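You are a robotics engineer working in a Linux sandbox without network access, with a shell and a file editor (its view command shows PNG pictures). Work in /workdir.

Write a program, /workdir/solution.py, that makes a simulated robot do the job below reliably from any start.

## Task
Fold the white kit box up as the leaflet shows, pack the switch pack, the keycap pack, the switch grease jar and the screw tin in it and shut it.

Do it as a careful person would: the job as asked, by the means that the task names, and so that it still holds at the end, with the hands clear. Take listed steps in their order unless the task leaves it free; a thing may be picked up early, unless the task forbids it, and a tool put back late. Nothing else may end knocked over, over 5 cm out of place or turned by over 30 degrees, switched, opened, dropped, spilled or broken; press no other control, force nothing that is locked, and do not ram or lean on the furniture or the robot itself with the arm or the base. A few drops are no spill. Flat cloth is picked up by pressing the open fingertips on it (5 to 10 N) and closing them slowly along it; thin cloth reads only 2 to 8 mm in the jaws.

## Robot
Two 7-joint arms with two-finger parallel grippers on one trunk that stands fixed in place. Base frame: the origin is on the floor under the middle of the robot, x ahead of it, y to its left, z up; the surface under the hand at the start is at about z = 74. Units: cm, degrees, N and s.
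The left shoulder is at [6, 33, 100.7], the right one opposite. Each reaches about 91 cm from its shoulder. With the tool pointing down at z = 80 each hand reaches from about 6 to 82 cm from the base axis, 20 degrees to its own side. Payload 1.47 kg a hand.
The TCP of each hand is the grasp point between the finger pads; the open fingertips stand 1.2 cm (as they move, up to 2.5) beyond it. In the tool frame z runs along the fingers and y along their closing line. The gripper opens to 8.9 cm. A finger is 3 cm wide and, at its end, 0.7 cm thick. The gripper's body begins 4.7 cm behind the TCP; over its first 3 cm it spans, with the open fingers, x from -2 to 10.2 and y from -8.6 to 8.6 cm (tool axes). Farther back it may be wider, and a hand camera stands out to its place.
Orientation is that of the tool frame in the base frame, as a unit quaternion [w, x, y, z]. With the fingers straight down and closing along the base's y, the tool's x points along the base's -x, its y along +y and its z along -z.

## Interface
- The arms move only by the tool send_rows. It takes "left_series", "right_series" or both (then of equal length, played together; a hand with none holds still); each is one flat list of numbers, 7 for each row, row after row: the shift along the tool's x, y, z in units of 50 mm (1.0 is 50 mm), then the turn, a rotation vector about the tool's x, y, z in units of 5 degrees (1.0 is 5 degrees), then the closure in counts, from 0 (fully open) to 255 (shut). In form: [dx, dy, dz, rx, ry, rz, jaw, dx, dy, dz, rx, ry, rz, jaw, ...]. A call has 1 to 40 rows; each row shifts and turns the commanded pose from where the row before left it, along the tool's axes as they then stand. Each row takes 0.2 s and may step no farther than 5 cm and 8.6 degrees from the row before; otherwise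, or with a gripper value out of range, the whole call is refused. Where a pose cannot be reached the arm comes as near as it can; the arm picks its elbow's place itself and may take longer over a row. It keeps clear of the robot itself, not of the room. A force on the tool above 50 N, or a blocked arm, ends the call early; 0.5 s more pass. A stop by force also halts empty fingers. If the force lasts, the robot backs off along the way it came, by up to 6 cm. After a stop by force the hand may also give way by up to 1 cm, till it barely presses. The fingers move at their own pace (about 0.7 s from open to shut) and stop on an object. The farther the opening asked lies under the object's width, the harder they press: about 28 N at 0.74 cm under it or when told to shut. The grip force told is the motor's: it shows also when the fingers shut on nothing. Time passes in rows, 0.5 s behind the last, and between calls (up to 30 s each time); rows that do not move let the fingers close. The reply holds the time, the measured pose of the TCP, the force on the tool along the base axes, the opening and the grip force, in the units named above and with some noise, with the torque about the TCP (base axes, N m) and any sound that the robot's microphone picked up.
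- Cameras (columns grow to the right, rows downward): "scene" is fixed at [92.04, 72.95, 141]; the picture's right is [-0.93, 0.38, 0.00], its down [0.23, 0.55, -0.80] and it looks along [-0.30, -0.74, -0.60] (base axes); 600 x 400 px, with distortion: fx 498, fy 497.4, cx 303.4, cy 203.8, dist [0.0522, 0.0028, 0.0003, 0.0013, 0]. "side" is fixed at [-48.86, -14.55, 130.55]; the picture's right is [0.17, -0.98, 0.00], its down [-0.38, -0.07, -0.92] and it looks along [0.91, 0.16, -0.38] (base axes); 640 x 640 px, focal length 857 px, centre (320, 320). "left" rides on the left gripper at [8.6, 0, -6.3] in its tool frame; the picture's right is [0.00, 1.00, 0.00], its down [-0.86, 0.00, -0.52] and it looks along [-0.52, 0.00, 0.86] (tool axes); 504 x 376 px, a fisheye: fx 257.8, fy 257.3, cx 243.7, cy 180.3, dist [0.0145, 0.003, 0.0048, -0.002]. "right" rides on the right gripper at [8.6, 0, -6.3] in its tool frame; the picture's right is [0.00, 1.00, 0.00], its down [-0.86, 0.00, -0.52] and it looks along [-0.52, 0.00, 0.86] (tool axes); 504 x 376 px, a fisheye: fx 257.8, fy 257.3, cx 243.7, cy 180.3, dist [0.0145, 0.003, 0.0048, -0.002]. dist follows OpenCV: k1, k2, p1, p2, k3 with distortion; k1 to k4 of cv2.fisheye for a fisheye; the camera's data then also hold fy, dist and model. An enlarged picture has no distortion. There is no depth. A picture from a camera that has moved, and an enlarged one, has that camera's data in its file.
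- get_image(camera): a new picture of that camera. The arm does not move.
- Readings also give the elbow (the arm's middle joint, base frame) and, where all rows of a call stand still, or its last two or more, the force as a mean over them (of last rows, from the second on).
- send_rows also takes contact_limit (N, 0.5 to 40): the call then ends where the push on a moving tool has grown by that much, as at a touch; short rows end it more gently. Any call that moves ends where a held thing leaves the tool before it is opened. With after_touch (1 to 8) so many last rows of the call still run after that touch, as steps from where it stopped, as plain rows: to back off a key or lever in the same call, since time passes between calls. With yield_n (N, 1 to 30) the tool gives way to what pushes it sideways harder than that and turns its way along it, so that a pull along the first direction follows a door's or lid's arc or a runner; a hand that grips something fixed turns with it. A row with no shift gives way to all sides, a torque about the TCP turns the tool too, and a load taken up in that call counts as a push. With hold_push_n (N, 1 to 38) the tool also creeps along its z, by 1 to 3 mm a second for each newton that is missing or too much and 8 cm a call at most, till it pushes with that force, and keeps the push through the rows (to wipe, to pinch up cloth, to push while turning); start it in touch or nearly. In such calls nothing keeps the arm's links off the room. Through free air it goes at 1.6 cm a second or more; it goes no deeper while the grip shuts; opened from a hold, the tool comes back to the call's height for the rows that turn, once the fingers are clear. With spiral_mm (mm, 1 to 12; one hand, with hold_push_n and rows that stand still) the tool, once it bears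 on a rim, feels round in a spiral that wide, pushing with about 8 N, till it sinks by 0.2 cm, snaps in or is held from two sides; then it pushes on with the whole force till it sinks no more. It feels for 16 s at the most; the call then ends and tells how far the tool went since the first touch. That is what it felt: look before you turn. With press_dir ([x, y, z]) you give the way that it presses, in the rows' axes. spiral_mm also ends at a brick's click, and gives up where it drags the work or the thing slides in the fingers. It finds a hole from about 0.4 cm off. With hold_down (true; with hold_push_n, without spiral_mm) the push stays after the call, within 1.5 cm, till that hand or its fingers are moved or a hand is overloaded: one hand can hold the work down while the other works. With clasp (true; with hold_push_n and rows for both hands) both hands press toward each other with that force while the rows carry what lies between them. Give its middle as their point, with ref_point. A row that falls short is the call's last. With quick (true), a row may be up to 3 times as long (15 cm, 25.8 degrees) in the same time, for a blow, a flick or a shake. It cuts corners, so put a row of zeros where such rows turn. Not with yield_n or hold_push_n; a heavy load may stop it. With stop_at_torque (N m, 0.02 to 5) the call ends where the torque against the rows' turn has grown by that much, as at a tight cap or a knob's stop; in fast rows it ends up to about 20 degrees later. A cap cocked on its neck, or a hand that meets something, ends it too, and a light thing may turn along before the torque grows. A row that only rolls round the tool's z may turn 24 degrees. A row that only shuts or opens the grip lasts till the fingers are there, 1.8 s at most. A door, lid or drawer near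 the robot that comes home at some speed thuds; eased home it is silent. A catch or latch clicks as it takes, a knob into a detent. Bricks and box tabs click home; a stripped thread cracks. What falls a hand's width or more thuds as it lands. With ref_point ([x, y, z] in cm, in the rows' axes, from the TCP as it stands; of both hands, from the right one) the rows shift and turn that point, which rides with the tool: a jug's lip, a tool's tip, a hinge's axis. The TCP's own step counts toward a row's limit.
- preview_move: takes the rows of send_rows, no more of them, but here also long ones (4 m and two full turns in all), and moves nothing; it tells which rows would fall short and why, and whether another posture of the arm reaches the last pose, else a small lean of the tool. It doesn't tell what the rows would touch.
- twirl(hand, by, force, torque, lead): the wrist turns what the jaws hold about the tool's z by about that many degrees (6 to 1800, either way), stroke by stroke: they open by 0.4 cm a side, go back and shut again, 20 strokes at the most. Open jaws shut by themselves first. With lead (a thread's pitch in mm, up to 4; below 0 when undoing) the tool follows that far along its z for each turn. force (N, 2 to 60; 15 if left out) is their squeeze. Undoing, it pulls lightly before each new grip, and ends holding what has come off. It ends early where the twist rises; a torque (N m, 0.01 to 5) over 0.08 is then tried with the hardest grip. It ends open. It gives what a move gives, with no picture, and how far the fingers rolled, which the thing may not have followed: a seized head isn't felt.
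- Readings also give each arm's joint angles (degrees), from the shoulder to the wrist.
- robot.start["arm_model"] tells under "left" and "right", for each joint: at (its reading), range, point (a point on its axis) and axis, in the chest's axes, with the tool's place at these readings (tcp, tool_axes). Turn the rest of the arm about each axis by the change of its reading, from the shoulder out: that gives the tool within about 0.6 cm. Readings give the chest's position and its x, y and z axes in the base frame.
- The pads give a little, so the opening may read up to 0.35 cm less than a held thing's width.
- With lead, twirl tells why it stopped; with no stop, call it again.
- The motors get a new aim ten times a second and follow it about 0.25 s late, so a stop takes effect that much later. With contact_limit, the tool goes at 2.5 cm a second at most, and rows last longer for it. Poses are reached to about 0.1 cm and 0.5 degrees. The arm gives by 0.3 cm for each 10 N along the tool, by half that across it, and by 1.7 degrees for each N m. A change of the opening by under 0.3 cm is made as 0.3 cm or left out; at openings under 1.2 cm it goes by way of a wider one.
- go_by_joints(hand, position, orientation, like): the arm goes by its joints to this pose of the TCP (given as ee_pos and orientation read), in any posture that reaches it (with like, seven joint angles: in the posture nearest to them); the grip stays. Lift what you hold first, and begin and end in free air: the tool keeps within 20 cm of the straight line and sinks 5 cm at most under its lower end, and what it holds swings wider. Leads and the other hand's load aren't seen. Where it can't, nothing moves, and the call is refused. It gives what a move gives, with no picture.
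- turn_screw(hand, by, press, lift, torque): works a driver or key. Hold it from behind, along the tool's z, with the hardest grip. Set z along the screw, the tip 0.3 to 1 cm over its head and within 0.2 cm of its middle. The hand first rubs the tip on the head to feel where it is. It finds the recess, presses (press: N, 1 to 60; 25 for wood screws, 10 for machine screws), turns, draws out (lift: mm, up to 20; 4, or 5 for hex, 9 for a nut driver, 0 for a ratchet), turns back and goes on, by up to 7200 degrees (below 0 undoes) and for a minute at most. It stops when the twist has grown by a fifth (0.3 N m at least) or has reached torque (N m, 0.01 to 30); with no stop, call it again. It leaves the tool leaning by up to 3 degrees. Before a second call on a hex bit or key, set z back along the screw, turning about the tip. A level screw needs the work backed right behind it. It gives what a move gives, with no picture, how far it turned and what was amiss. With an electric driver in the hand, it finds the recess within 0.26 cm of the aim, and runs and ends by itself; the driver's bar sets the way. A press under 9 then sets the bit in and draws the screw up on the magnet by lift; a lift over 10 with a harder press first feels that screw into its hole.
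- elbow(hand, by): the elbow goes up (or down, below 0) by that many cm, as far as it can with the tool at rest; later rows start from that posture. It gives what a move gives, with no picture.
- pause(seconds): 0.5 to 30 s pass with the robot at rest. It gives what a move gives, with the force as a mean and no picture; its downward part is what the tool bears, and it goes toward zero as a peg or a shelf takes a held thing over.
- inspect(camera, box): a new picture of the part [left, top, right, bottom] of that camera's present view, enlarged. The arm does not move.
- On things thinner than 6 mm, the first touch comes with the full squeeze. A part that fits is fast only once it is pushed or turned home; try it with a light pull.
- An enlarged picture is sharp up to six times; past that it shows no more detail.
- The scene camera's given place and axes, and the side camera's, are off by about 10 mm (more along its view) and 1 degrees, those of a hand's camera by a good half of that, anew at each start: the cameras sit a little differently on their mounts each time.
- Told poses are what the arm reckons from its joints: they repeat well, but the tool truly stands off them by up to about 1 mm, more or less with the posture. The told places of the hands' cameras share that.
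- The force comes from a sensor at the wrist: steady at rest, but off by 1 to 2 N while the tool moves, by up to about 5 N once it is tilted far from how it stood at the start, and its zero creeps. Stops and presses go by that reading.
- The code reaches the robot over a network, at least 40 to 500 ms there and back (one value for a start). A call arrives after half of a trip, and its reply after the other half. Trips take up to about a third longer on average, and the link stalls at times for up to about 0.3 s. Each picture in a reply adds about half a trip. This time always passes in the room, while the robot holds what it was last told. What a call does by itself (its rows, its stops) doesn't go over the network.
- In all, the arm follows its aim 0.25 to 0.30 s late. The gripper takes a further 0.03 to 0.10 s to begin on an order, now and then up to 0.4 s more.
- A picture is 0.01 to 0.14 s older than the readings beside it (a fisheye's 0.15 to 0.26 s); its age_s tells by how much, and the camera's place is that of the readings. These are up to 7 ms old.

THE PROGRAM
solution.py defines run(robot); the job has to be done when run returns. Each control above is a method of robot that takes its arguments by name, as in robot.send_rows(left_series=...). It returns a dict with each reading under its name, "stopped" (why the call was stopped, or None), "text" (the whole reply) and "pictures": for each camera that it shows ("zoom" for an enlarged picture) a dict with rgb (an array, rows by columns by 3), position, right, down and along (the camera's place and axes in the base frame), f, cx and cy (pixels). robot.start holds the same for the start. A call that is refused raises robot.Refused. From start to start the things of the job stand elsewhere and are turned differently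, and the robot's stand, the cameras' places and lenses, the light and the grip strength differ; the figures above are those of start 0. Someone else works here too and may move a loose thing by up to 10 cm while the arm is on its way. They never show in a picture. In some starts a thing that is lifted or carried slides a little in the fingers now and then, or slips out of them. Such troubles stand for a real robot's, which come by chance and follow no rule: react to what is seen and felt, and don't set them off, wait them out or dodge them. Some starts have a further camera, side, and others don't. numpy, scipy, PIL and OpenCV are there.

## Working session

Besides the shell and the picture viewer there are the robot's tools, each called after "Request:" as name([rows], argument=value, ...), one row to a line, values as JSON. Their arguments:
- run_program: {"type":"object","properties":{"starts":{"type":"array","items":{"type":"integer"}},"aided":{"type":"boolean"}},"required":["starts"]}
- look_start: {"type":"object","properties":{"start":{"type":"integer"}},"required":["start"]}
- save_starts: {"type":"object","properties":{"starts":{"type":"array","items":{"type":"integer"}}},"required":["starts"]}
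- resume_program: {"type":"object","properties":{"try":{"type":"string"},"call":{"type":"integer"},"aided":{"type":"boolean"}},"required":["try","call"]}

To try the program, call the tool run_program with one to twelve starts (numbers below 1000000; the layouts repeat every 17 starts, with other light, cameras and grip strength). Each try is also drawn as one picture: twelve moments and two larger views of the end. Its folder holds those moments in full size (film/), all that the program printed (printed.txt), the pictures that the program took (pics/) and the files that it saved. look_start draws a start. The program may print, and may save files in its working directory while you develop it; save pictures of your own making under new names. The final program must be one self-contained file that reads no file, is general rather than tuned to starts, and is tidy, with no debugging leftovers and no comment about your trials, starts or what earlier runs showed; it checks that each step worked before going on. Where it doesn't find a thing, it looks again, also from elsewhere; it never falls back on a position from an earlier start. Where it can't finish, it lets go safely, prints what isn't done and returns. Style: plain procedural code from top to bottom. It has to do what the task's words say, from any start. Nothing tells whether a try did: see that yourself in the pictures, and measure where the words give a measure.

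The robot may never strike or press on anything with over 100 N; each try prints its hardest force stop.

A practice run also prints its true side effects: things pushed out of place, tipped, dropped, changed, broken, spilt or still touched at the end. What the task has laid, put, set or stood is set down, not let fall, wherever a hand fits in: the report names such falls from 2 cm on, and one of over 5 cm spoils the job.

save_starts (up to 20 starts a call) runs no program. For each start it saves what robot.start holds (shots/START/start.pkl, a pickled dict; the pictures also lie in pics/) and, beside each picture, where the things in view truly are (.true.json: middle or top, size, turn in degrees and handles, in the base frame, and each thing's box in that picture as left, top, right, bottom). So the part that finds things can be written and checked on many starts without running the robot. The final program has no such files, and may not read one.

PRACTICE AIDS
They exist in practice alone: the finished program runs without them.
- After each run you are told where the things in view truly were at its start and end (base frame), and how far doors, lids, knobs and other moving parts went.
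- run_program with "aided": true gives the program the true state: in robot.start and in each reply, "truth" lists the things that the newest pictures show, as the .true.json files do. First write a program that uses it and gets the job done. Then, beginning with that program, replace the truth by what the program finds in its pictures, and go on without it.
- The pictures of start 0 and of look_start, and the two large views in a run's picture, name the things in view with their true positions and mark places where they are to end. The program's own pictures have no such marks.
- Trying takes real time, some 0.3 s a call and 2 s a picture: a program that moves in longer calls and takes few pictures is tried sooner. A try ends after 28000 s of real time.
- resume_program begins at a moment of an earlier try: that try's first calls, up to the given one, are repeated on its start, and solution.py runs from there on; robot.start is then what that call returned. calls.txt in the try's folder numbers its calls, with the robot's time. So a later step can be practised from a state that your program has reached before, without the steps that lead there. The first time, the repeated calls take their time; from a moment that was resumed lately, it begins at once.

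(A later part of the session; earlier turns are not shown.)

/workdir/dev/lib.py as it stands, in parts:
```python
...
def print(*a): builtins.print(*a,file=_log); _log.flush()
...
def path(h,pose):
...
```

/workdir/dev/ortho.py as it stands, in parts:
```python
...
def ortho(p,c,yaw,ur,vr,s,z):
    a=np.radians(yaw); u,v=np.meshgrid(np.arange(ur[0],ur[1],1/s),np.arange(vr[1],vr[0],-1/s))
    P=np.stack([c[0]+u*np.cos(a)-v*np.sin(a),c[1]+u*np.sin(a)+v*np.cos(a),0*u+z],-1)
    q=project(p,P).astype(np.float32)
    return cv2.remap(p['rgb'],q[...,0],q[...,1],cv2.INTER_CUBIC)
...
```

Request:
run_program(starts=[8,15], aided=true)

```text
start 8: the program ran to its end; ended at 54 s after 35 calls; force stops 0; side effects: none; picture: runs/049_start8/film.png
truly, at the start (base frame, cm): white kit box middle [50.3, -27.3, 74.1], turned -149.0 degrees; switch pack middle [65.8, -13.8, 74.9], turned 46.0 degrees; white kit box inside top [50.3, -27.5, 74.3], turned -149.0 degrees; keycap pack middle [80.5, -1.3, 74.8], turned -22.0 degrees; switch grease jar middle [61.8, -1.2, 75.0], turned 152.0 degrees; screw tin middle [68.3, -5.1, 74.8], turned 82.0 degrees; white kit box inner wall middle [43.0, -15.3, 74.1], turned to -0.0 degrees (shut 90.0, open 0.0); white kit box left front ear middle [56.5, -13.4, 74.1], turned to -0.0 degrees (shut 90.0, open 0.0); white kit box wall top middle [44.4, -17.6, 74.1], turned to -0.0 degrees (shut 90.0, open 0.0); white kit box front wall middle [45.8, -20.0, 74.1], turned to -0.0 degrees (shut 90.0, open 0.0); white kit box right front ear middle [35.0, -26.3, 74.1], turned to -0.0 degrees (shut 90.0, open 0.0); white kit box right side middle [39.5, -33.8, 74.1], turned to 0.0 degrees (shut 90.0, open 0.0);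 white kit box back wall middle [54.7, -34.7, 74.1], turned to -0.0 degrees (shut 90.0, open 0.0); white kit box right back ear middle [43.9, -41.1, 74.1], turned to 0.0 degrees (shut 90.0, open 0.0); white kit box left side middle [61.0, -20.8, 74.1], turned to 0.0 degrees (shut 90.0, open 0.0); white kit box left back ear middle [65.4, -28.1, 74.1], turned to 0.0 degrees (shut 90.0, open 0.0)
truly, at the end (base frame, cm): white kit box middle [50.3, -27.3, 74.1], turned -149.0 degrees; switch pack middle [65.8, -13.8, 74.9], turned 46.0 degrees; white kit box inside top [50.3, -27.5, 74.3], turned -149.0 degrees; keycap pack middle [80.5, -1.3, 74.8], turned -22.0 degrees; switch grease jar middle [61.8, -1.2, 75.0], turned 152.0 degrees; screw tin middle [68.3, -5.1, 74.8], turned 82.0 degrees; white kit box left front ear middle [56.5, -13.4, 74.1], turned to -0.0 degrees (shut 90.0, open 0.0); white kit box left side middle [61.0, -20.8, 74.1], turned to 0.0 degrees (shut 90.0, open 0.0); white kit box right back ear middle [43.9, -41.1, 74.1], turned to 0.0 degrees (shut 90.0, open 0.0); white kit box right side middle [39.5, -33.8, 74.1], turned to 0.0 degrees (shut 90.0, open 0.0); white kit box right lid wing middle [49.2, -47.7, 74.1], turned to 0.0 degrees (shut 90.0, open 0.0); kit box leaflet middle [91.0, -13.2, 87.3], turned -135.0 degrees; white kit box left back ear middle [65.4, -28.1, 74.1], turned to 0.0 degrees (shut 90.0, open 0.0); white kit box inner wall middle [43.0, -15.3, 74.1], turned to -0.0 degrees (shut 90.0, open 0.0); white kit box wall top middle [44.4, -17.6, 74.1], turned to -0.0 degrees (shut 90.0, open 0.0); white kit box right front ear middle [35.0, -26.3, 74.1], turned to -0.0 degrees (shut 90.0, open 0.0)
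truly, parts that move: white kit box inner wall turns from 90 (shut) to 0 (open) degrees: -0 at the start, -0 to -0 on the way, -0 at the end; white kit box left front ear turns from 90 (shut) to 0 (open) degrees: -0 at the start, -0 to -0 on the way, -0 at the end; white kit box wall top turns from 90 (shut) to 0 (open) degrees: -0 at the start, -0 to -0 on the way, -0 at the end; white kit box front wall turns from 90 (shut) to 0 (open) degrees: -0 at the start, -0 to -0 on the way, -0 at the end; white kit box right front ear turns from 90 (shut) to 0 (open) degrees: -0 at the start, -0 to -0 on the way, -0 at the end; white kit box right side turns from 90 (shut) to 0 (open) degrees: 0 at the start, 0 to 0 on the way, 0 at the end; white kit box back wall turns from 90 (shut) to 0 (open) degrees: -0 at the start, -0 to -0 on the way, -0 at the end; white kit box right back ear turns from 90 (shut) to 0 (open) degrees: 0 at the start, 0 to 0 on the way, 0 at the end

start 15: the program ran to its end; ended at 73 s after 44 calls; force stops 0; side effects: none; picture: runs/049_start15/film.png
truly, at the start (base frame, cm): white kit box middle [55.5, -7.6, 74.1], turned -157.0 degrees; switch pack middle [74.5, 23.6, 74.9], turned 94.0 degrees; white kit box inside top [55.6, -7.8, 74.3], turned -157.0 degrees; keycap pack middle [82.1, 11.1, 74.8], turned -25.0 degrees; switch grease jar middle [75.4, 7.6, 75.0], turned -103.0 degrees; screw tin middle [91.0, 22.0, 74.8], turned 138.0 degrees; white kit box right side middle [43.9, -12.6, 74.1], turned to 0.0 degrees (shut 90.0, open 0.0); white kit box right back ear middle [47.3, -20.4, 74.1], turned to 0.0 degrees (shut 90.0, open 0.0); white kit box right front ear middle [40.5, -4.6, 74.1], turned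 to -0.0 degrees (shut 90.0, open 0.0); white kit box right lid wing middle [51.7, -27.7, 74.1], turned to 0.0 degrees (shut 90.0, open 0.0); white kit box back wall middle [58.9, -15.5, 74.1], turned to -0.0 degrees (shut 90.0, open 0.0); white kit box front wall middle [52.1, 0.3, 74.1], turned to -0.0 degrees (shut 90.0, open 0.0); white kit box wall top middle [51.0, 2.8, 74.1], turned to -0.0 degrees (shut 90.0, open 0.0); white kit box lid middle [62.1, -22.9, 74.1], turned to -0.0 degrees (shut 90.0, open 0.0); white kit box inner wall middle [49.9, 5.2, 74.1], turned to -0.0 degrees (shut 90.0, open 0.0); white kit box lid flap middle [65.1, -29.9, 74.1], turned to 0.0 degrees (shut 90.0, open 0.0)
truly, at the end (base frame, cm): white kit box middle [55.5, -7.6, 74.1], turned -157.0 degrees; switch pack middle [74.5, 23.6, 74.9], turned 94.0 degrees; white kit box inside top [55.6, -7.8, 74.3], turned -157.0 degrees; keycap pack middle [82.1, 11.1, 74.8], turned -25.0 degrees; switch grease jar middle [75.4, 7.6, 75.0], turned -103.0 degrees; screw tin middle [91.0, 22.0, 74.8], turned 138.0 degrees; white kit box right back ear middle [47.3, -20.4, 74.1], turned to 0.0 degrees (shut 90.0, open 0.0); white kit box right side middle [43.9, -12.6, 74.1], turned to 0.0 degrees (shut 90.0, open 0.0); white kit box right lid wing middle [51.7, -27.7, 74.1], turned to 0.0 degrees (shut 90.0, open 0.0); kit box leaflet middle [98.1, 0.9, 87.3], turned -135.0 degrees; white-top key switch middle [101.8, 38.2, 74.8], turned -137.0 degrees; yellow tall keycap middle [97.9, 42.1, 74.6], turned -137.0 degrees; thumb nut middle [105.9, 34.1, 74.6], turned 45.0 degrees; case spacer middle [109.7, 30.2, 74.5], turned 45.0 degrees; white kit box right front ear middle [40.5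, -4.6, 74.1], turned to -0.0 degrees (shut 90.0, open 0.0); red-top key switch middle [105.4, 41.7, 74.8], turned -131.0 degrees
truly, parts that move: white kit box right side turns from 90 (shut) to 0 (open) degrees: 0 at the start, 0 to 0 on the way, 0 at the end; white kit box right back ear turns from 90 (shut) to 0 (open) degrees: 0 at the start, 0 to 0 on the way, 0 at the end; white kit box right front ear turns from 90 (shut) to 0 (open) degrees: -0 at the start, -0 to -0 on the way, -0 at the end; white kit box right lid wing turns from 90 (shut) to 0 (open) degrees: 0 at the start, 0 to 0 on the way, 0 at the end; white kit box back wall turns from 90 (shut) to 0 (open) degrees: -0 at the start, -0 to -0 on the way, -0 at the end; white kit box front wall turns from 90 (shut) to 0 (open) degrees: -0 at the start, -0 to -0 on the way, -0 at the end; white kit box wall top turns from 90 (shut) to 0 (open) degrees: -0 at the start, -0 to -0 on the way, -0 at the end; white kit box lid turns from 90 (shut) to 0 (open) degrees: -0 at the start, -0 to -0 on the way, -0 at the end
```

```bash
cd /workdir; cat runs/049_start8/log.txt runs/049_start15/log.txt; ls runs/049_start8/pics; cat runs/049_start8/pics/*right.json | head -c 700
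```

```text
r0 right 10.9 [65.6, 3.1, -63.0, 117.5, 3.0, 61.2, -29.8]
r1 right 16.3 [68.4, 16.0, -76.4, 113.3, 17.6, 63.9, 43.5]
r2 right 23.0 [92.0, 37.5, -106.9, 128.9, 38.9, 69.1, 113.8]
l0 left 33.0 [52.4, 43.3, 1.2, 69.3, 2.8, 42.5, -7.6]
switch_pack left 39.7 [43.2, 42.5, -6.9, 81.2, 7.2, 36.7, -4.3]
keycap_pack left 44.6 [28.7, 59.4, -8.5, 51.4, 9.6, 49.9, -3.9]
switch_grease_jar left 49.5 [40.7, 23.7, -9.5, 112.4, 7.9, 24.2, -5.6]
screw_tin left 53.8 [37.9, 36.9, -7.8, 90.9, 8.5, 32.7, -5.4]
r0 right 11.5 [59.0, 24.6, -43.7, 94.2, 18.1, 68.7, -12.2]
r1 right 18.0 [67.1, 30.3, -61.4, 95.4, 27.7, 71.3, 66.5]
r2 right 24.7 [96.2, 36.1, -88.5, 114.2, 38.6, 69.8, 149.8]
l0 left 35.6 [75.9, 31.3, -47.5, 98.0, 50.3, 47.5, -61.1]
l1 left 42.4 [67.2, 49.8, -57.8, 73.1, 54.0, 70.1, 31.1]
l2 left 48.2 [80.8, 54.8, -72.9, 75.3, 51.5, 85.2, 125.7]
switch_pack left 57.4 [50.9, 43.1, -51.9, 99.0, 51.8, 40.1, -31.6]
keycap_pack left 62.3 [41.7, 59.1, -45.1, 65.6, 48.2, 51.0, -21.6]
switch_grease_jar left 67.0 [54.3, 49.3, -46.8, 85.0, 48.2, 44.1, -26.7]
screw_tin left 72.3 [30.9, 66.1, -45.3, 59.0, 56.3, 41.6, -24.3]
000_left.json
000_left.png
000_right.json
000_right.png
000_scene.json
000_scene.png
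000_side.json
000_side.png
007_right.json
007_right.png
011_right.json
011_right.png
016_right.json
016_right.png
023_left.json
023_left.png
029_left.json
029_left.png
034_left.json
034_left.png
039_left.json
039_left.png
043_left.json
043_left.png
{"position": [35.67, -24.61, 113.53], "right": [-0.0003, 1.0, 0.0008], "down": [0.8549, -0.0002, 0.5188], "along": [0.5188, 0.0009, -0.8549], "f": 257.8, "cx": 243.7, "cy": 180.3, "fy": 257.3, "dist": [0.0145, 0.003, 0.0048, -0.002], "model": "fisheye", "age_s": 0.221}{"position": [60.27, -25.79, 101.03], "right": [0.5145, -0.8576, 0.0005], "down": [-0.7337, -0.4399, 0.5179], "along": [-0.4438, -0.2668, -0.8554], "f": 257.8, "cx": 243.7, "cy": 180.3, "fy": 257.3, "dist": [0.0145, 0.003, 0.0048, -0.002], "model": "fisheye", "age_s": 0.223}{"position": [59.15, -41.97, 101.02], "right": [-0.8553, -0.5181, -0.0021], "down": [-0.4439, 0.7306, 0.5188], "along": [-0.2672, 0.4446, -0.8549], "f": 257
```

```bash
cd /workdir; for r in 044_start1 044_start2 044_start15 045_start7 046_start7 047_start7 048_start7 049_start8 049_start15; do echo $r $(find runs/$r -type f -printf '%TT\n' | cut -c1-8 | sort | sed -n '1p;$p') $(stat -c '%w %y' runs/$r | awk '{print substr($2,1,8), substr($5,1,8)}') $(tail -1 runs/$r/calls.txt); done; ls -l --time-style=full-iso runs/049_start8/pics runs/049_start15/pics | grep png | awk '{print substr($7,1,8),$9}' | tr '\n' ' '
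```

```text
044_start1 00:00:00 03:49:13 03:49:00 03:49:21 6 10.0 s get_image
044_start2 00:00:00 03:49:13 03:49:00 03:49:21 6 10.4 s get_image
044_start15 00:00:00 03:49:50 03:49:38 03:49:56 6 11.7 s get_image
045_start7 00:00:00 03:59:32 03:52:19 04:00:18 303 528.7 s pause
046_start7 00:00:00 04:09:56 04:01:58 04:10:41 302 526.9 s pause
047_start7 00:00:00 04:21:24 04:11:43 04:22:08 350 570.4 s get_image
048_start7 00:00:00 04:33:57 04:24:40 04:34:32 333 564.3 s get_image
049_start8 00:00:00 04:39:05 04:37:43 04:39:15 35 54.0 s get_image
049_start15 00:00:00 04:39:36 04:37:47 04:39:46 44 72.5 s get_image
00:00:00 000_left.png 00:00:00 000_right.png 00:00:00 000_scene.png 00:00:00 000_side.png 00:00:00 007_right.png 00:00:00 012_right.png 00:00:00 017_right.png 00:00:00 025_left.png 00:00:00 030_left.png 00:00:00 034_left.png 00:00:00 040_left.png 00:00:00 045_left.png 00:00:00 050_left.png 00:00:00 055_left.png 00:00:00 000_left.png 00:00:00 000_right.png 00:00:00 000_scene.png 00:00:00 000_side.png 00:00:00 007_right.png 00:00:00 011_right.png 00:00:00 016_right.png 00:00:00 023_left.png 00:00:00 029_left.png 00:00:00 034_left.png 00:00:00 039_left.png 00:00:00 043_left.png 
```

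```bash
cd /workdir; for r in runs/044_*; do echo $r $(stat -c '%w %y' $r | awk '{print substr($2,1,8), substr($5,1,8)}'); done; python3 - <<'EOF'
import sys,json,glob; sys.path.insert(0,'dev')
import numpy as np,cv2
from ortho import *
def load(f):
    p=json.load(open(f[:-4]+'.json')); p['rgb']=cv2.imread(f)[...,::-1].copy(); return p
ims=[]
for f in sorted(glob.glob('runs/049_start15/pics/0[0-4]*_[rl]*.png'))[2:]+['runs/049_start15/pics/050_left.png']:
    ims.append(cv2.imread(f))
ims=ims[:9]
cv2.imwrite('dev/m.png',np.vstack([np.hstack(ims[k:k+3]) for k in (0,3,6)]))
print(json.load(open('runs/049_start15/truth_r0.json'))[:3])
EOF
```

```text
runs/044_start1 03:49:00 03:49:21
runs/044_start11 03:49:31 03:49:47
runs/044_start13 03:49:33 03:49:48
runs/044_start14 03:49:04 03:49:22
runs/044_start15 03:49:38 03:49:56
runs/044_start2 03:49:00 03:49:21
runs/044_start6 03:49:01 03:49:21
runs/044_start8 03:49:32 03:49:50
[{'name': 'white kit box', 'centre': [55.5, -7.6, 74.1], 'size': [20.3, 12.3, 0.3], 'yaw': -157.0, 'tilt': 0, 'foot_top_z': [74.0, 74.3]}, {'name': 'switch pack', 'centre': [74.5, 23.6, 74.9], 'size': [6.6, 3.6, 1.9], 'yaw': 94.0, 'tilt': 0, 'foot_top_z': [74.0, 75.9]}, {'name': 'white kit box inside', 'top': [55.6, -7.8, 74.3], 'size': [17.6, 8.6], 'yaw': -157.0}]
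```

View /workdir/dev/m.png

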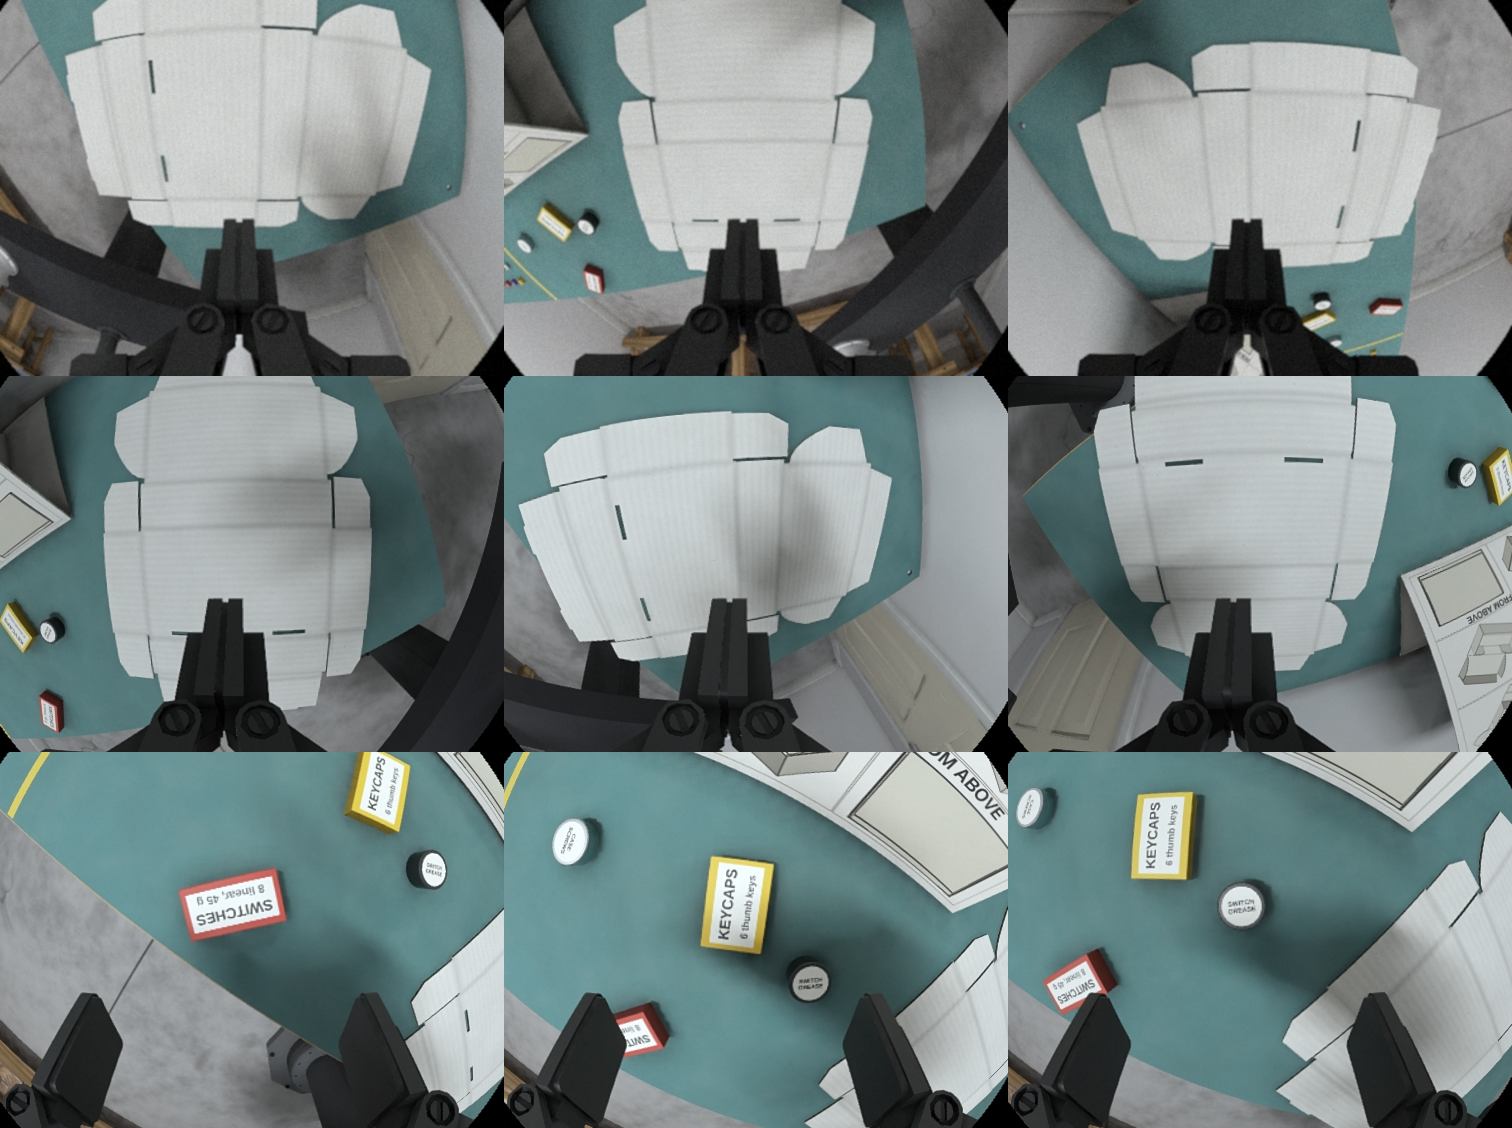

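```bash
cd /workdir; cat >> dev/ortho.py <<'EOF'
def load(f):
    p=json.load(open(f[:-4]+'.json')); p['rgb']=cv2.imread(f)[...,::-1].copy(); return p
EOF
python3 - <<'EOF'
import sys,json,glob; sys.path.insert(0,'dev')
import numpy as np,cv2
from ortho import *
o=ortho(load('runs/049_start15/pics/029_left.png'),(55.5,-7.6),-157,(-17,1),(-18,28),30,74.3)[...,::-1].copy()
for u in range(-17,1):
    cv2.line(o,((u+17)*30,0),((u+17)*30,1380),(0,0,255) if u%5==0 else (160,160,255),1)
for v in range(-18,28):
    cv2.line(o,(0,(28-v)*30),(540,(28-v)*30),(0,0,255) if v%5==0 else (160,160,255),1)
    if v%5==0: cv2.putText(o,str(v),(2,(28-v)*30-2),0,.5,(0,255,255),1)
cv2.imwrite('dev/m.png',np.rot90(o,-1))
EOF
```

```text
Traceback (most recent call last):
  File "<stdin>", line 4, in <module>
  File "/workdir/dev/ortho.py", line 30, in load
    p=json.load(open(f[:-4]+'.json')); p['rgb']=cv2.imread(f)[...,::-1].copy(); return p
                ~~~~^^^^^^^^^^^^^^^^
FileNotFoundError: [Errno 2] No such file or directory: 'runs/049_start15/pics/029_left.json'
```

View /workdir/dev/m.png

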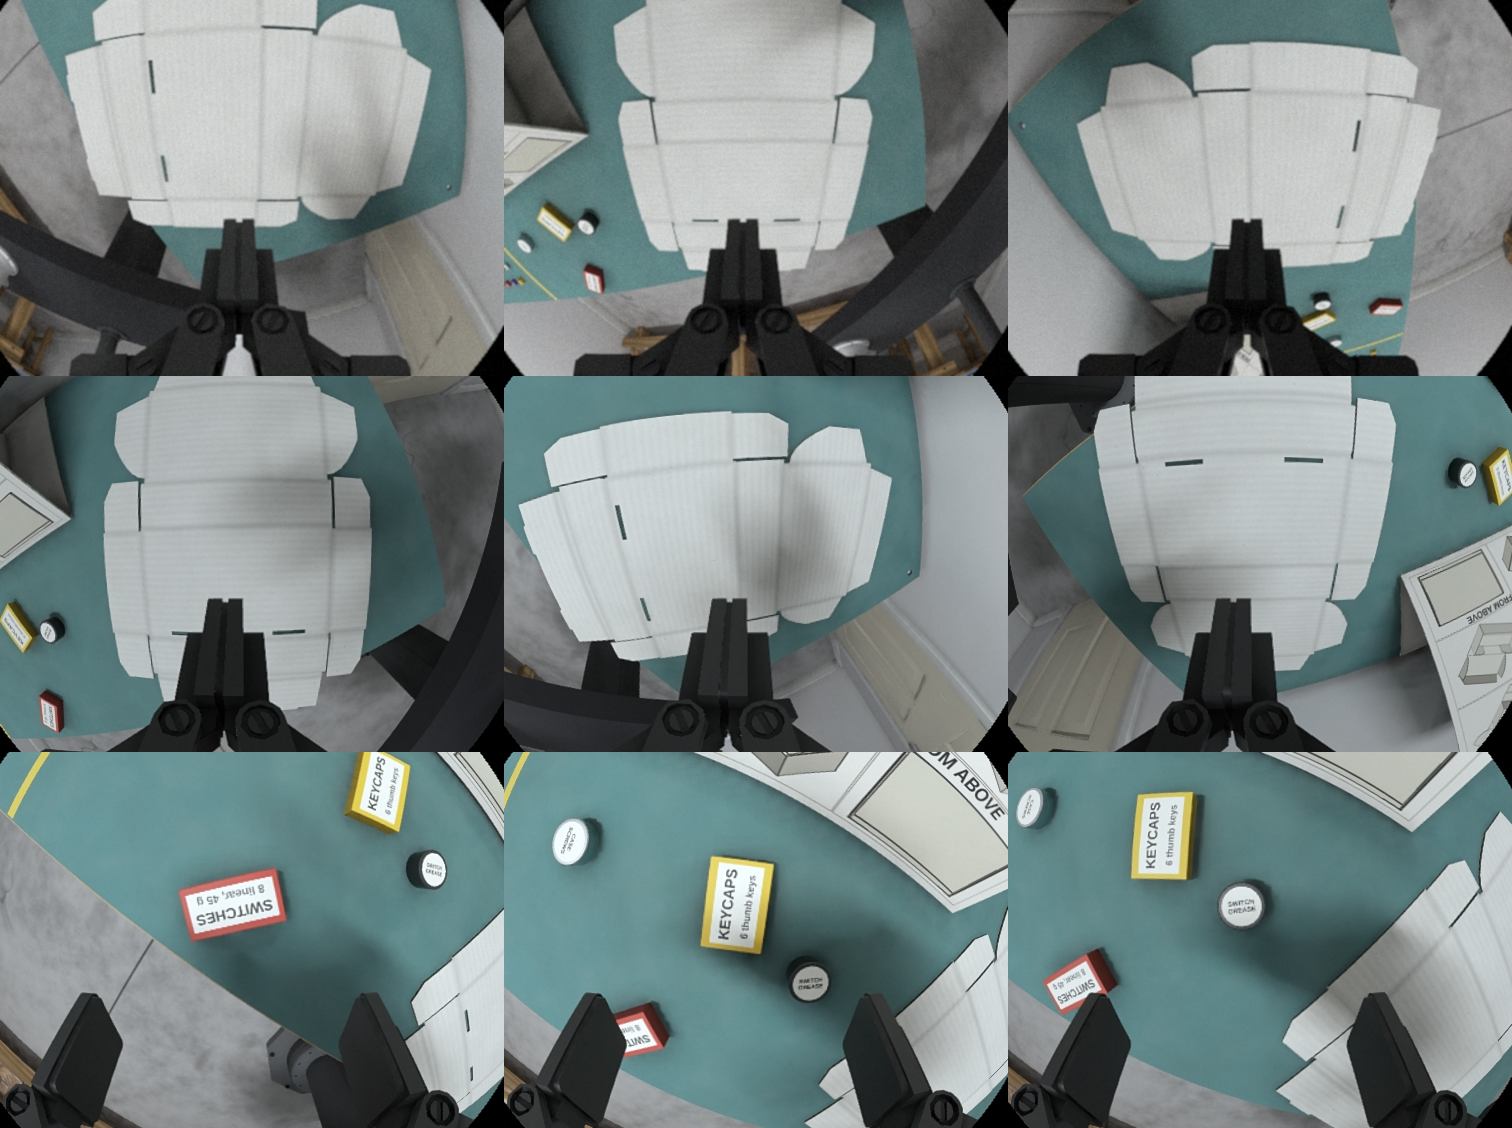

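```bash
cd /workdir; python3 - <<'EOF'
import sys,json,glob; sys.path.insert(0,'dev')
import numpy as np,cv2
from ortho import *
o=ortho(load('runs/049_start15/pics/030_left.png'),(55.5,-7.6),-157,(-17,-5),(-18,28),30,74.3)[...,::-1].copy()
for u in range(-17,1):
    cv2.line(o,((u+17)*30,0),((u+17)*30,1380),(0,0,255) if u%5==0 else (160,160,255),1)
for v in range(-18,28):
    cv2.line(o,(0,(28-v)*30),(540,(28-v)*30),(0,0,255) if v%5==0 else (160,160,255),1)
    if v%5==0: cv2.putText(o,str(v),(2,(28-v)*30-2),0,.5,(0,255,255),1)
cv2.imwrite('dev/m.png',np.rot90(o,-1))
EOF
```

```text
(no output)
```

View /workdir/dev/m.png

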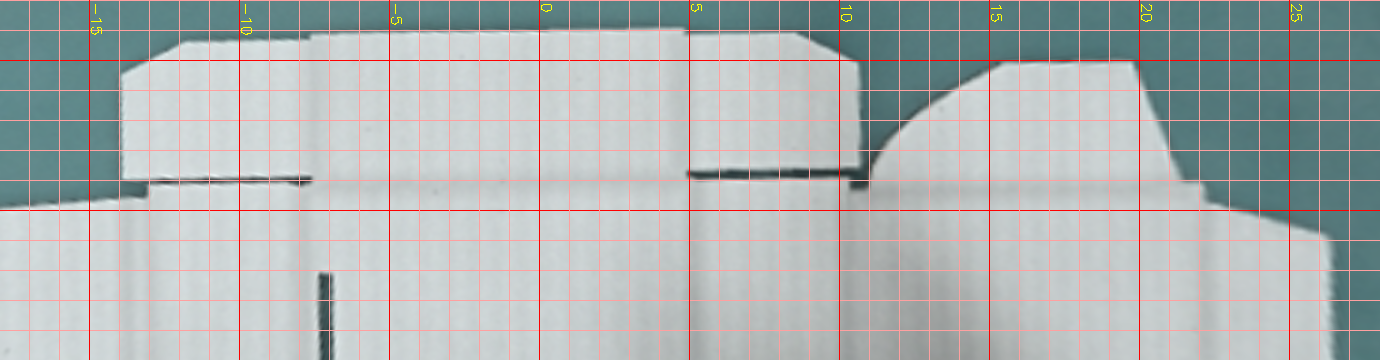

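```bash
cd /workdir; for r in 020 021 022 023 024 025 026 027 028; do echo "== $r $(wc -l < runs/${r}_start7/calls.txt)"; sed -n '/^def run/,$p' runs/${r}_start7/solution.py | cut -c1-200 | head -14; done; cut -c1-170 runs/028_start7/log.txt | grep -v ^snap | head -20;  cut -c1-170 runs/032_start7/log.txt
```

```text
== 020 121
def run(robot):
    init(robot); truebox()
    holdat('left',(-4.5,0),(-1,0),20,(-1,0,0))
    crease('right',(10.15,0),(1,0),4.85,(0,-1,0),140,w=5,tl=5,probe=True)
    crease('right',(10.15,0),(1,0),4.85,(1,0,0),140,probe=True)
    a=crease('right',(10.15,0),(1,0),4.85,(1,0,0),140); st('left')
    up('left'); go(left=bp((-14,0,18),lean((-1,0),20),(-1,0,0))); truebox()
    holdat('right',(4.5,0),(1,0),20,(1,0,0))
    b=crease('left',(-10.15,0),(-1,0),4.85,(0,-1,0),140,w=5,tl=5); st('right')
    mark('sides'); jaw('left',255)
    if not (a and b): return
    ear('left',-1,-1); ear('left',-1,1); snap('scene','ear',(0,0,3),40)
    go(left=bp((-14,0,14),lean((-1,0),20),(-1,0,0)))
    up('right'); go(right=bp((14,0,14),lean((1,0),20),(1,0,0))); truebox()
== 021 41
def run(robot):
    init(robot); truebox()
    holdat('left',(-4.5,0),(-1,0),20,(-1,0,0))
    a=crease('right',(10.15,0),(1,0),4.85,(1,0,0),142); st('left')
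    up('left'); go(left=bp((-14,0,18),lean((-1,0),20),(-1,0,0))); truebox()
    holdat('right',(4.5,0),(1,0),20,(1,0,0))
    b=crease('left',(-10.15,0),(-1,0),4.85,(-1,0,0),142); st('right')
    mark('sides')
    if not (a and b): return
    ear('left',-1,-1); ear('left',-1,1)
    go(left=bp((-14,0,14),lean((-1,0),20),(-1,0,0)))
    up('right'); go(right=bp((14,0,14),lean((1,0),20),(1,0,0))); truebox()
    holdat('left',(-4.5,0),(-1,0),20,(-1,0,0))
    ear('right',1,-1); ear('right',1,1)
== 022 109
def run(robot):
    init(robot); truebox()
    holdat('left',(-4.5,0),(-1,0),20,(-1,0,0))
    a=crease('right',(10.15,0),(1,0),4.85,(1,0,0),142); qs()
    park('left',-1); g=goalpose((21.25,-14.96),-135.5); print(g); carrybox(*g); qs(); truebox()
    holdat('right',(4.5,0),(1,0),20,(1,0,0)); qs()
    b=crease('left',(-10.15,0),(-1,0),4.85,(-1,0,0),142); st('right')
    mark('sides')
    if not (a and b): return
    ear('left',-1,-1); ear('left',-1,1)
    park('left',-1); park('right',1); truebox()
    holdat('left',(-4.5,0),(-1,0),20,(-1,0,0))
    ear('right',1,-1); qs(); ear('right',1,1)
    park('right',1); park('left',-1); truebox()
== 023 127
def run(robot):
    init(robot,dict(left=255,right=255)); setbox((40.0,-10.5),-135.7)
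    holdat('right',(1,3),(0,1),30,(0,1,0),n=30); qs()
    P,s=frontwall(); qs(); snap('side','180',(0,-3,4),30); mark('over')
== 024 140
def run(robot):
    init(robot,dict(left=255,right=255)); setbox((40.0,-10.5),-135.7)
    holdat('right',(1,3),(0,1),30,(0,1,0),n=30)
    frontwall(); qs(); snap('scene','end',(0,-3,4),26); snap('side','end',(0,-3,4),26); mark('over')
== 025 138
def run(robot):
    init(robot,dict(left=255,right=255)); setbox((40.0,-10.5),-135.7)
    holdat('right',(1,3),(0,1),30,(0,1,0),n=30)
    frontwall(); qs(); snap('scene','end',(0,-3,4),26); mark('over')
== 026 146
def run(robot):
    init(robot,dict(left=255,right=255)); setbox((40.0,-10.5),-135.7)
    h='left'; e=np.array([0,-1.,0]); cam=(-1,0,0); sy=np.sign(ori(-UP,cam)[:,1]@-e)
    def s(tag): print('  ',tag,'tip',tip(h),'F',force(h),'w',G.r[h+'_grip_width'],G.r[h+'_gripper_force'],angles(None,True))
    G.cmd[h]=bp((-2,-5.82,1.4),-UP,cam)
    def P(lam,z):
        w=G.r[h+'_grip_width']; return bp((-2,-6.33,z),lean(e,lam),cam,(0,-sy*w/2,tipz(w)))
    go(left=[P(0,2.0)]*2); s('level')
    go(left=[P(0,2.4)]*2); s('up')
    go(left=[P(0,2.8)]*2); s('up')
    for lam in (6,12,0,-8,0):
        go(left=[P(lam,2.4)]*2,dstep=2); s(lam)
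    snap('scene','rock',(0,-3,4),26)
    go(left=[P(0,1.9)]*2); s('down')
== 027 147
def run(robot):
    init(robot,dict(left=255,right=255)); setbox((40.0,-10.5),-135.7)
    h='left'; e=np.array([0,-1.,0]); cam=(-1,0,0); sy=np.sign(ori(-UP,cam)[:,1]@-e)
    def s(tag): print('  ',tag,'tip',tip(h),'F',force(h),'w',G.r[h+'_grip_width'],G.r[h+'_gripper_force'],angles(None,True))
    G.cmd[h]=bp((-2,-5.82,1.4),-UP,cam)
    def P(lam,z):
        w=G.r[h+'_grip_width']; return bp((-2,-6.33,z),lean(e,lam),cam,(0,-sy*w/2,tipz(w)))
    for z in (2.4,2.8,3.1,3.1): go(left=[P(0,z)]*3); s(z)
    for z in (2.4,1.9,1.5,1.2,.9,.6): go(left=[P(0,z)]*3); s(z)
    snap('scene','rock',(0,-3,4),26)
    jaw(h,counts(3)); s('open'); shift(h,(0,0,9),step=1.5); s('off');snap('scene','rock',(0,-3,4),26)
== 028 153
def run(robot):
    init(robot,dict(left=255,right=255)); setbox((40.0,-10.5),-135.7)
    h='left'
    def s(tag):
        print('  ',tag,'tip',tip(h),'F',force(h),'w',G.r[h+'_grip_width'],G.r[h+'_gripper_force'],[(t['name'][14:],t['now']) for t in G.r['truth'] if t['name'][14:] in('front wall','wall top','inner w
    G.r=robot.pause(seconds=.5); s('start')
    snap('right','r'); snap('left','l')
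    for box in ([40,20,250,180],[250,20,460,180]):
        r=robot.inspect(camera='right',box=box); G.n+=1; Image.fromarray(r['pictures']['zoom']['rgb']).save(f's{G.n:02d}.png')
    print([ (t['name'],{k:v for k,v in t.items() if k!='name'}) for t in r['truth'] if 'inner' in t['name']])
    for j in (232,224,216,208,200):
        jaw(h,j,3); s(j)
   start tip [-1.97 -5.78  2.21] F [-0.25 -2.83  2.8 ] w 0.92 27.5 [('wall top', 66.7), ('inner wall', 113.2), ('front wall', 90.1)]
[('white kit box inner wall', {'centre': [36.1, -6.6, 76.9], 'handles': [[36.1, -6.6, 75.3]], 'moves': 'turns', 'axis': [0.72, 0.7, 0.0], 'pivot': [36.1, -6.6, 79.2], 'no
   232 tip [-1.99 -5.71  2.28] F [0.34 0.78 2.2 ] w 1.12 9.3 [('wall top', 69.9), ('inner wall', 106.3), ('front wall', 89.6)]
   224 tip [-1.99 -5.68  2.22] F [-0.61  3.95  0.8 ] w 1.24 3.2 [('wall top', 71.0), ('inner wall', 102.7), ('front wall', 89.3)]
   216 tip [-1.99 -5.68  2.22] F [-0.9   3.81  0.7 ] w 1.24 4.0 [('wall top', 71.0), ('inner wall', 102.7), ('front wall', 89.3)]
   208 tip [-1.92 -5.68  2.23] F [ 0.46  2.9  -1.1 ] w 1.68 1.5 [('wall top', 70.9), ('inner wall', 98.5), ('front wall', 89.0)]
   200 tip [-1.93 -5.68  2.27] F [0.89 2.77 0.1 ] w 2.04 1.2 [('wall top', 70.9), ('inner wall', 95.1), ('front wall', 88.6)]
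   level tip [-1.96 -5.29  1.95] F [-0.5   0.49 -0.4 ] w 2.04 23.7 R [-0.61 -1.78 31.7 ] [88.7, 93.5, 66.9]
   8 tip [-1.97 -5.3   2.13] F [ 0.04 -3.54  3.1 ] w 2.0 23.0 R [-0.69 -1.56 31.4 ] [88.9, 91.8, 68.9]
   -8 tip [-1.93 -5.35  2.22] F [ 0.9  -3.95  5.9 ] w 1.88 19.9 R [-0.62 -1.63 31.3 ] [89.5, 85.9, 76.6]
   8 tip [-1.99 -5.39  2.31] F [-0.79 -4.82  7.5 ] w 1.8 28.3 R [-0.69 -1.56 31.3 ] [89.4, 83.4, 80.7]
   -8 tip [-1.95 -5.52  2.33] F [ 0.51 -6.64  8.7 ] w 1.44 24.3 R [-1.06  0.2  28.6 ] [90.3, 71.8, 98.9]
   8 tip [-1.98 -5.63  2.28] F [-0.74 -3.47  6.3 ] w 1.24 19.5 R [-1.06  0.2  28.7 ] [89.8, 70.0, 104.5]
   -8 tip [-1.92 -5.78  2.14] F [ 1.24 -3.45  3.5 ] w 0.92 27.6 R [-0.85  0.13 28.9 ] [90.0, 71.4, 108.8]
   level tip [-1.96 -5.79  2.15] F [-1.22  1.47  3.3 ] w 0.92 28.1 R [-0.92  0.06 28.7 ] [89.9, 71.6, 108.5]
   10 tip [-1.95 -5.79  2.15] F [-1.31  2.81 10.1 ] w 0.92 27.8 R [-0.92  0.2  28.7 ] [89.9, 71.6, 108.5]
   20 tip [-1.96 -5.79  2.15] F [ 0.31  3.75 19.  ] w 0.92 28.1 R [-1.2  0.2 28.7] [89.9, 71.6, 108.5]
   30 tip [-1.95 -5.78  2.14] F [ 0.1   3.11 28.  ] w 0.96 28.0 R [-1.06  0.2  28.5 ] [89.8, 72.5, 107.7]
   36 tip [-1.95 -5.79  2.12] F [-0.1   2.62 31.6 ] w 0.96 27.9 R [-1.35  0.48 28.2 ] [89.8, 74.1, 106.2]
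   >> ['heard: click, click']
   42 tip [-1.95 -5.76  2.05] F [-0.35  5.37 34.9 ] w 0.96 27.7 R [-1.21  0.34 28.4 ] [89.6, 80.3, 100.2]
   level tip [-1.95 -5.77  2.05] F [-0.79  1.05  1.9 ] w 0.96 27.7 R [-0.85 -0.01 28.9 ] [89.6, 80.6, 99.8]
   open tip [-1.93 -5.83  1.94] F [ 0.14  0.   -0.1 ] w 3.04 0.1 R [-0.78  0.06 28.9 ] [89.5, 80.4, 98.6]
   off tip [-1.93 -5.87 10.97] F [-0.21  0.21  0.  ] w 3.04 0.0 R [-0.71  0.13 28.9 ] [89.5, 80.4, 98.6]
```

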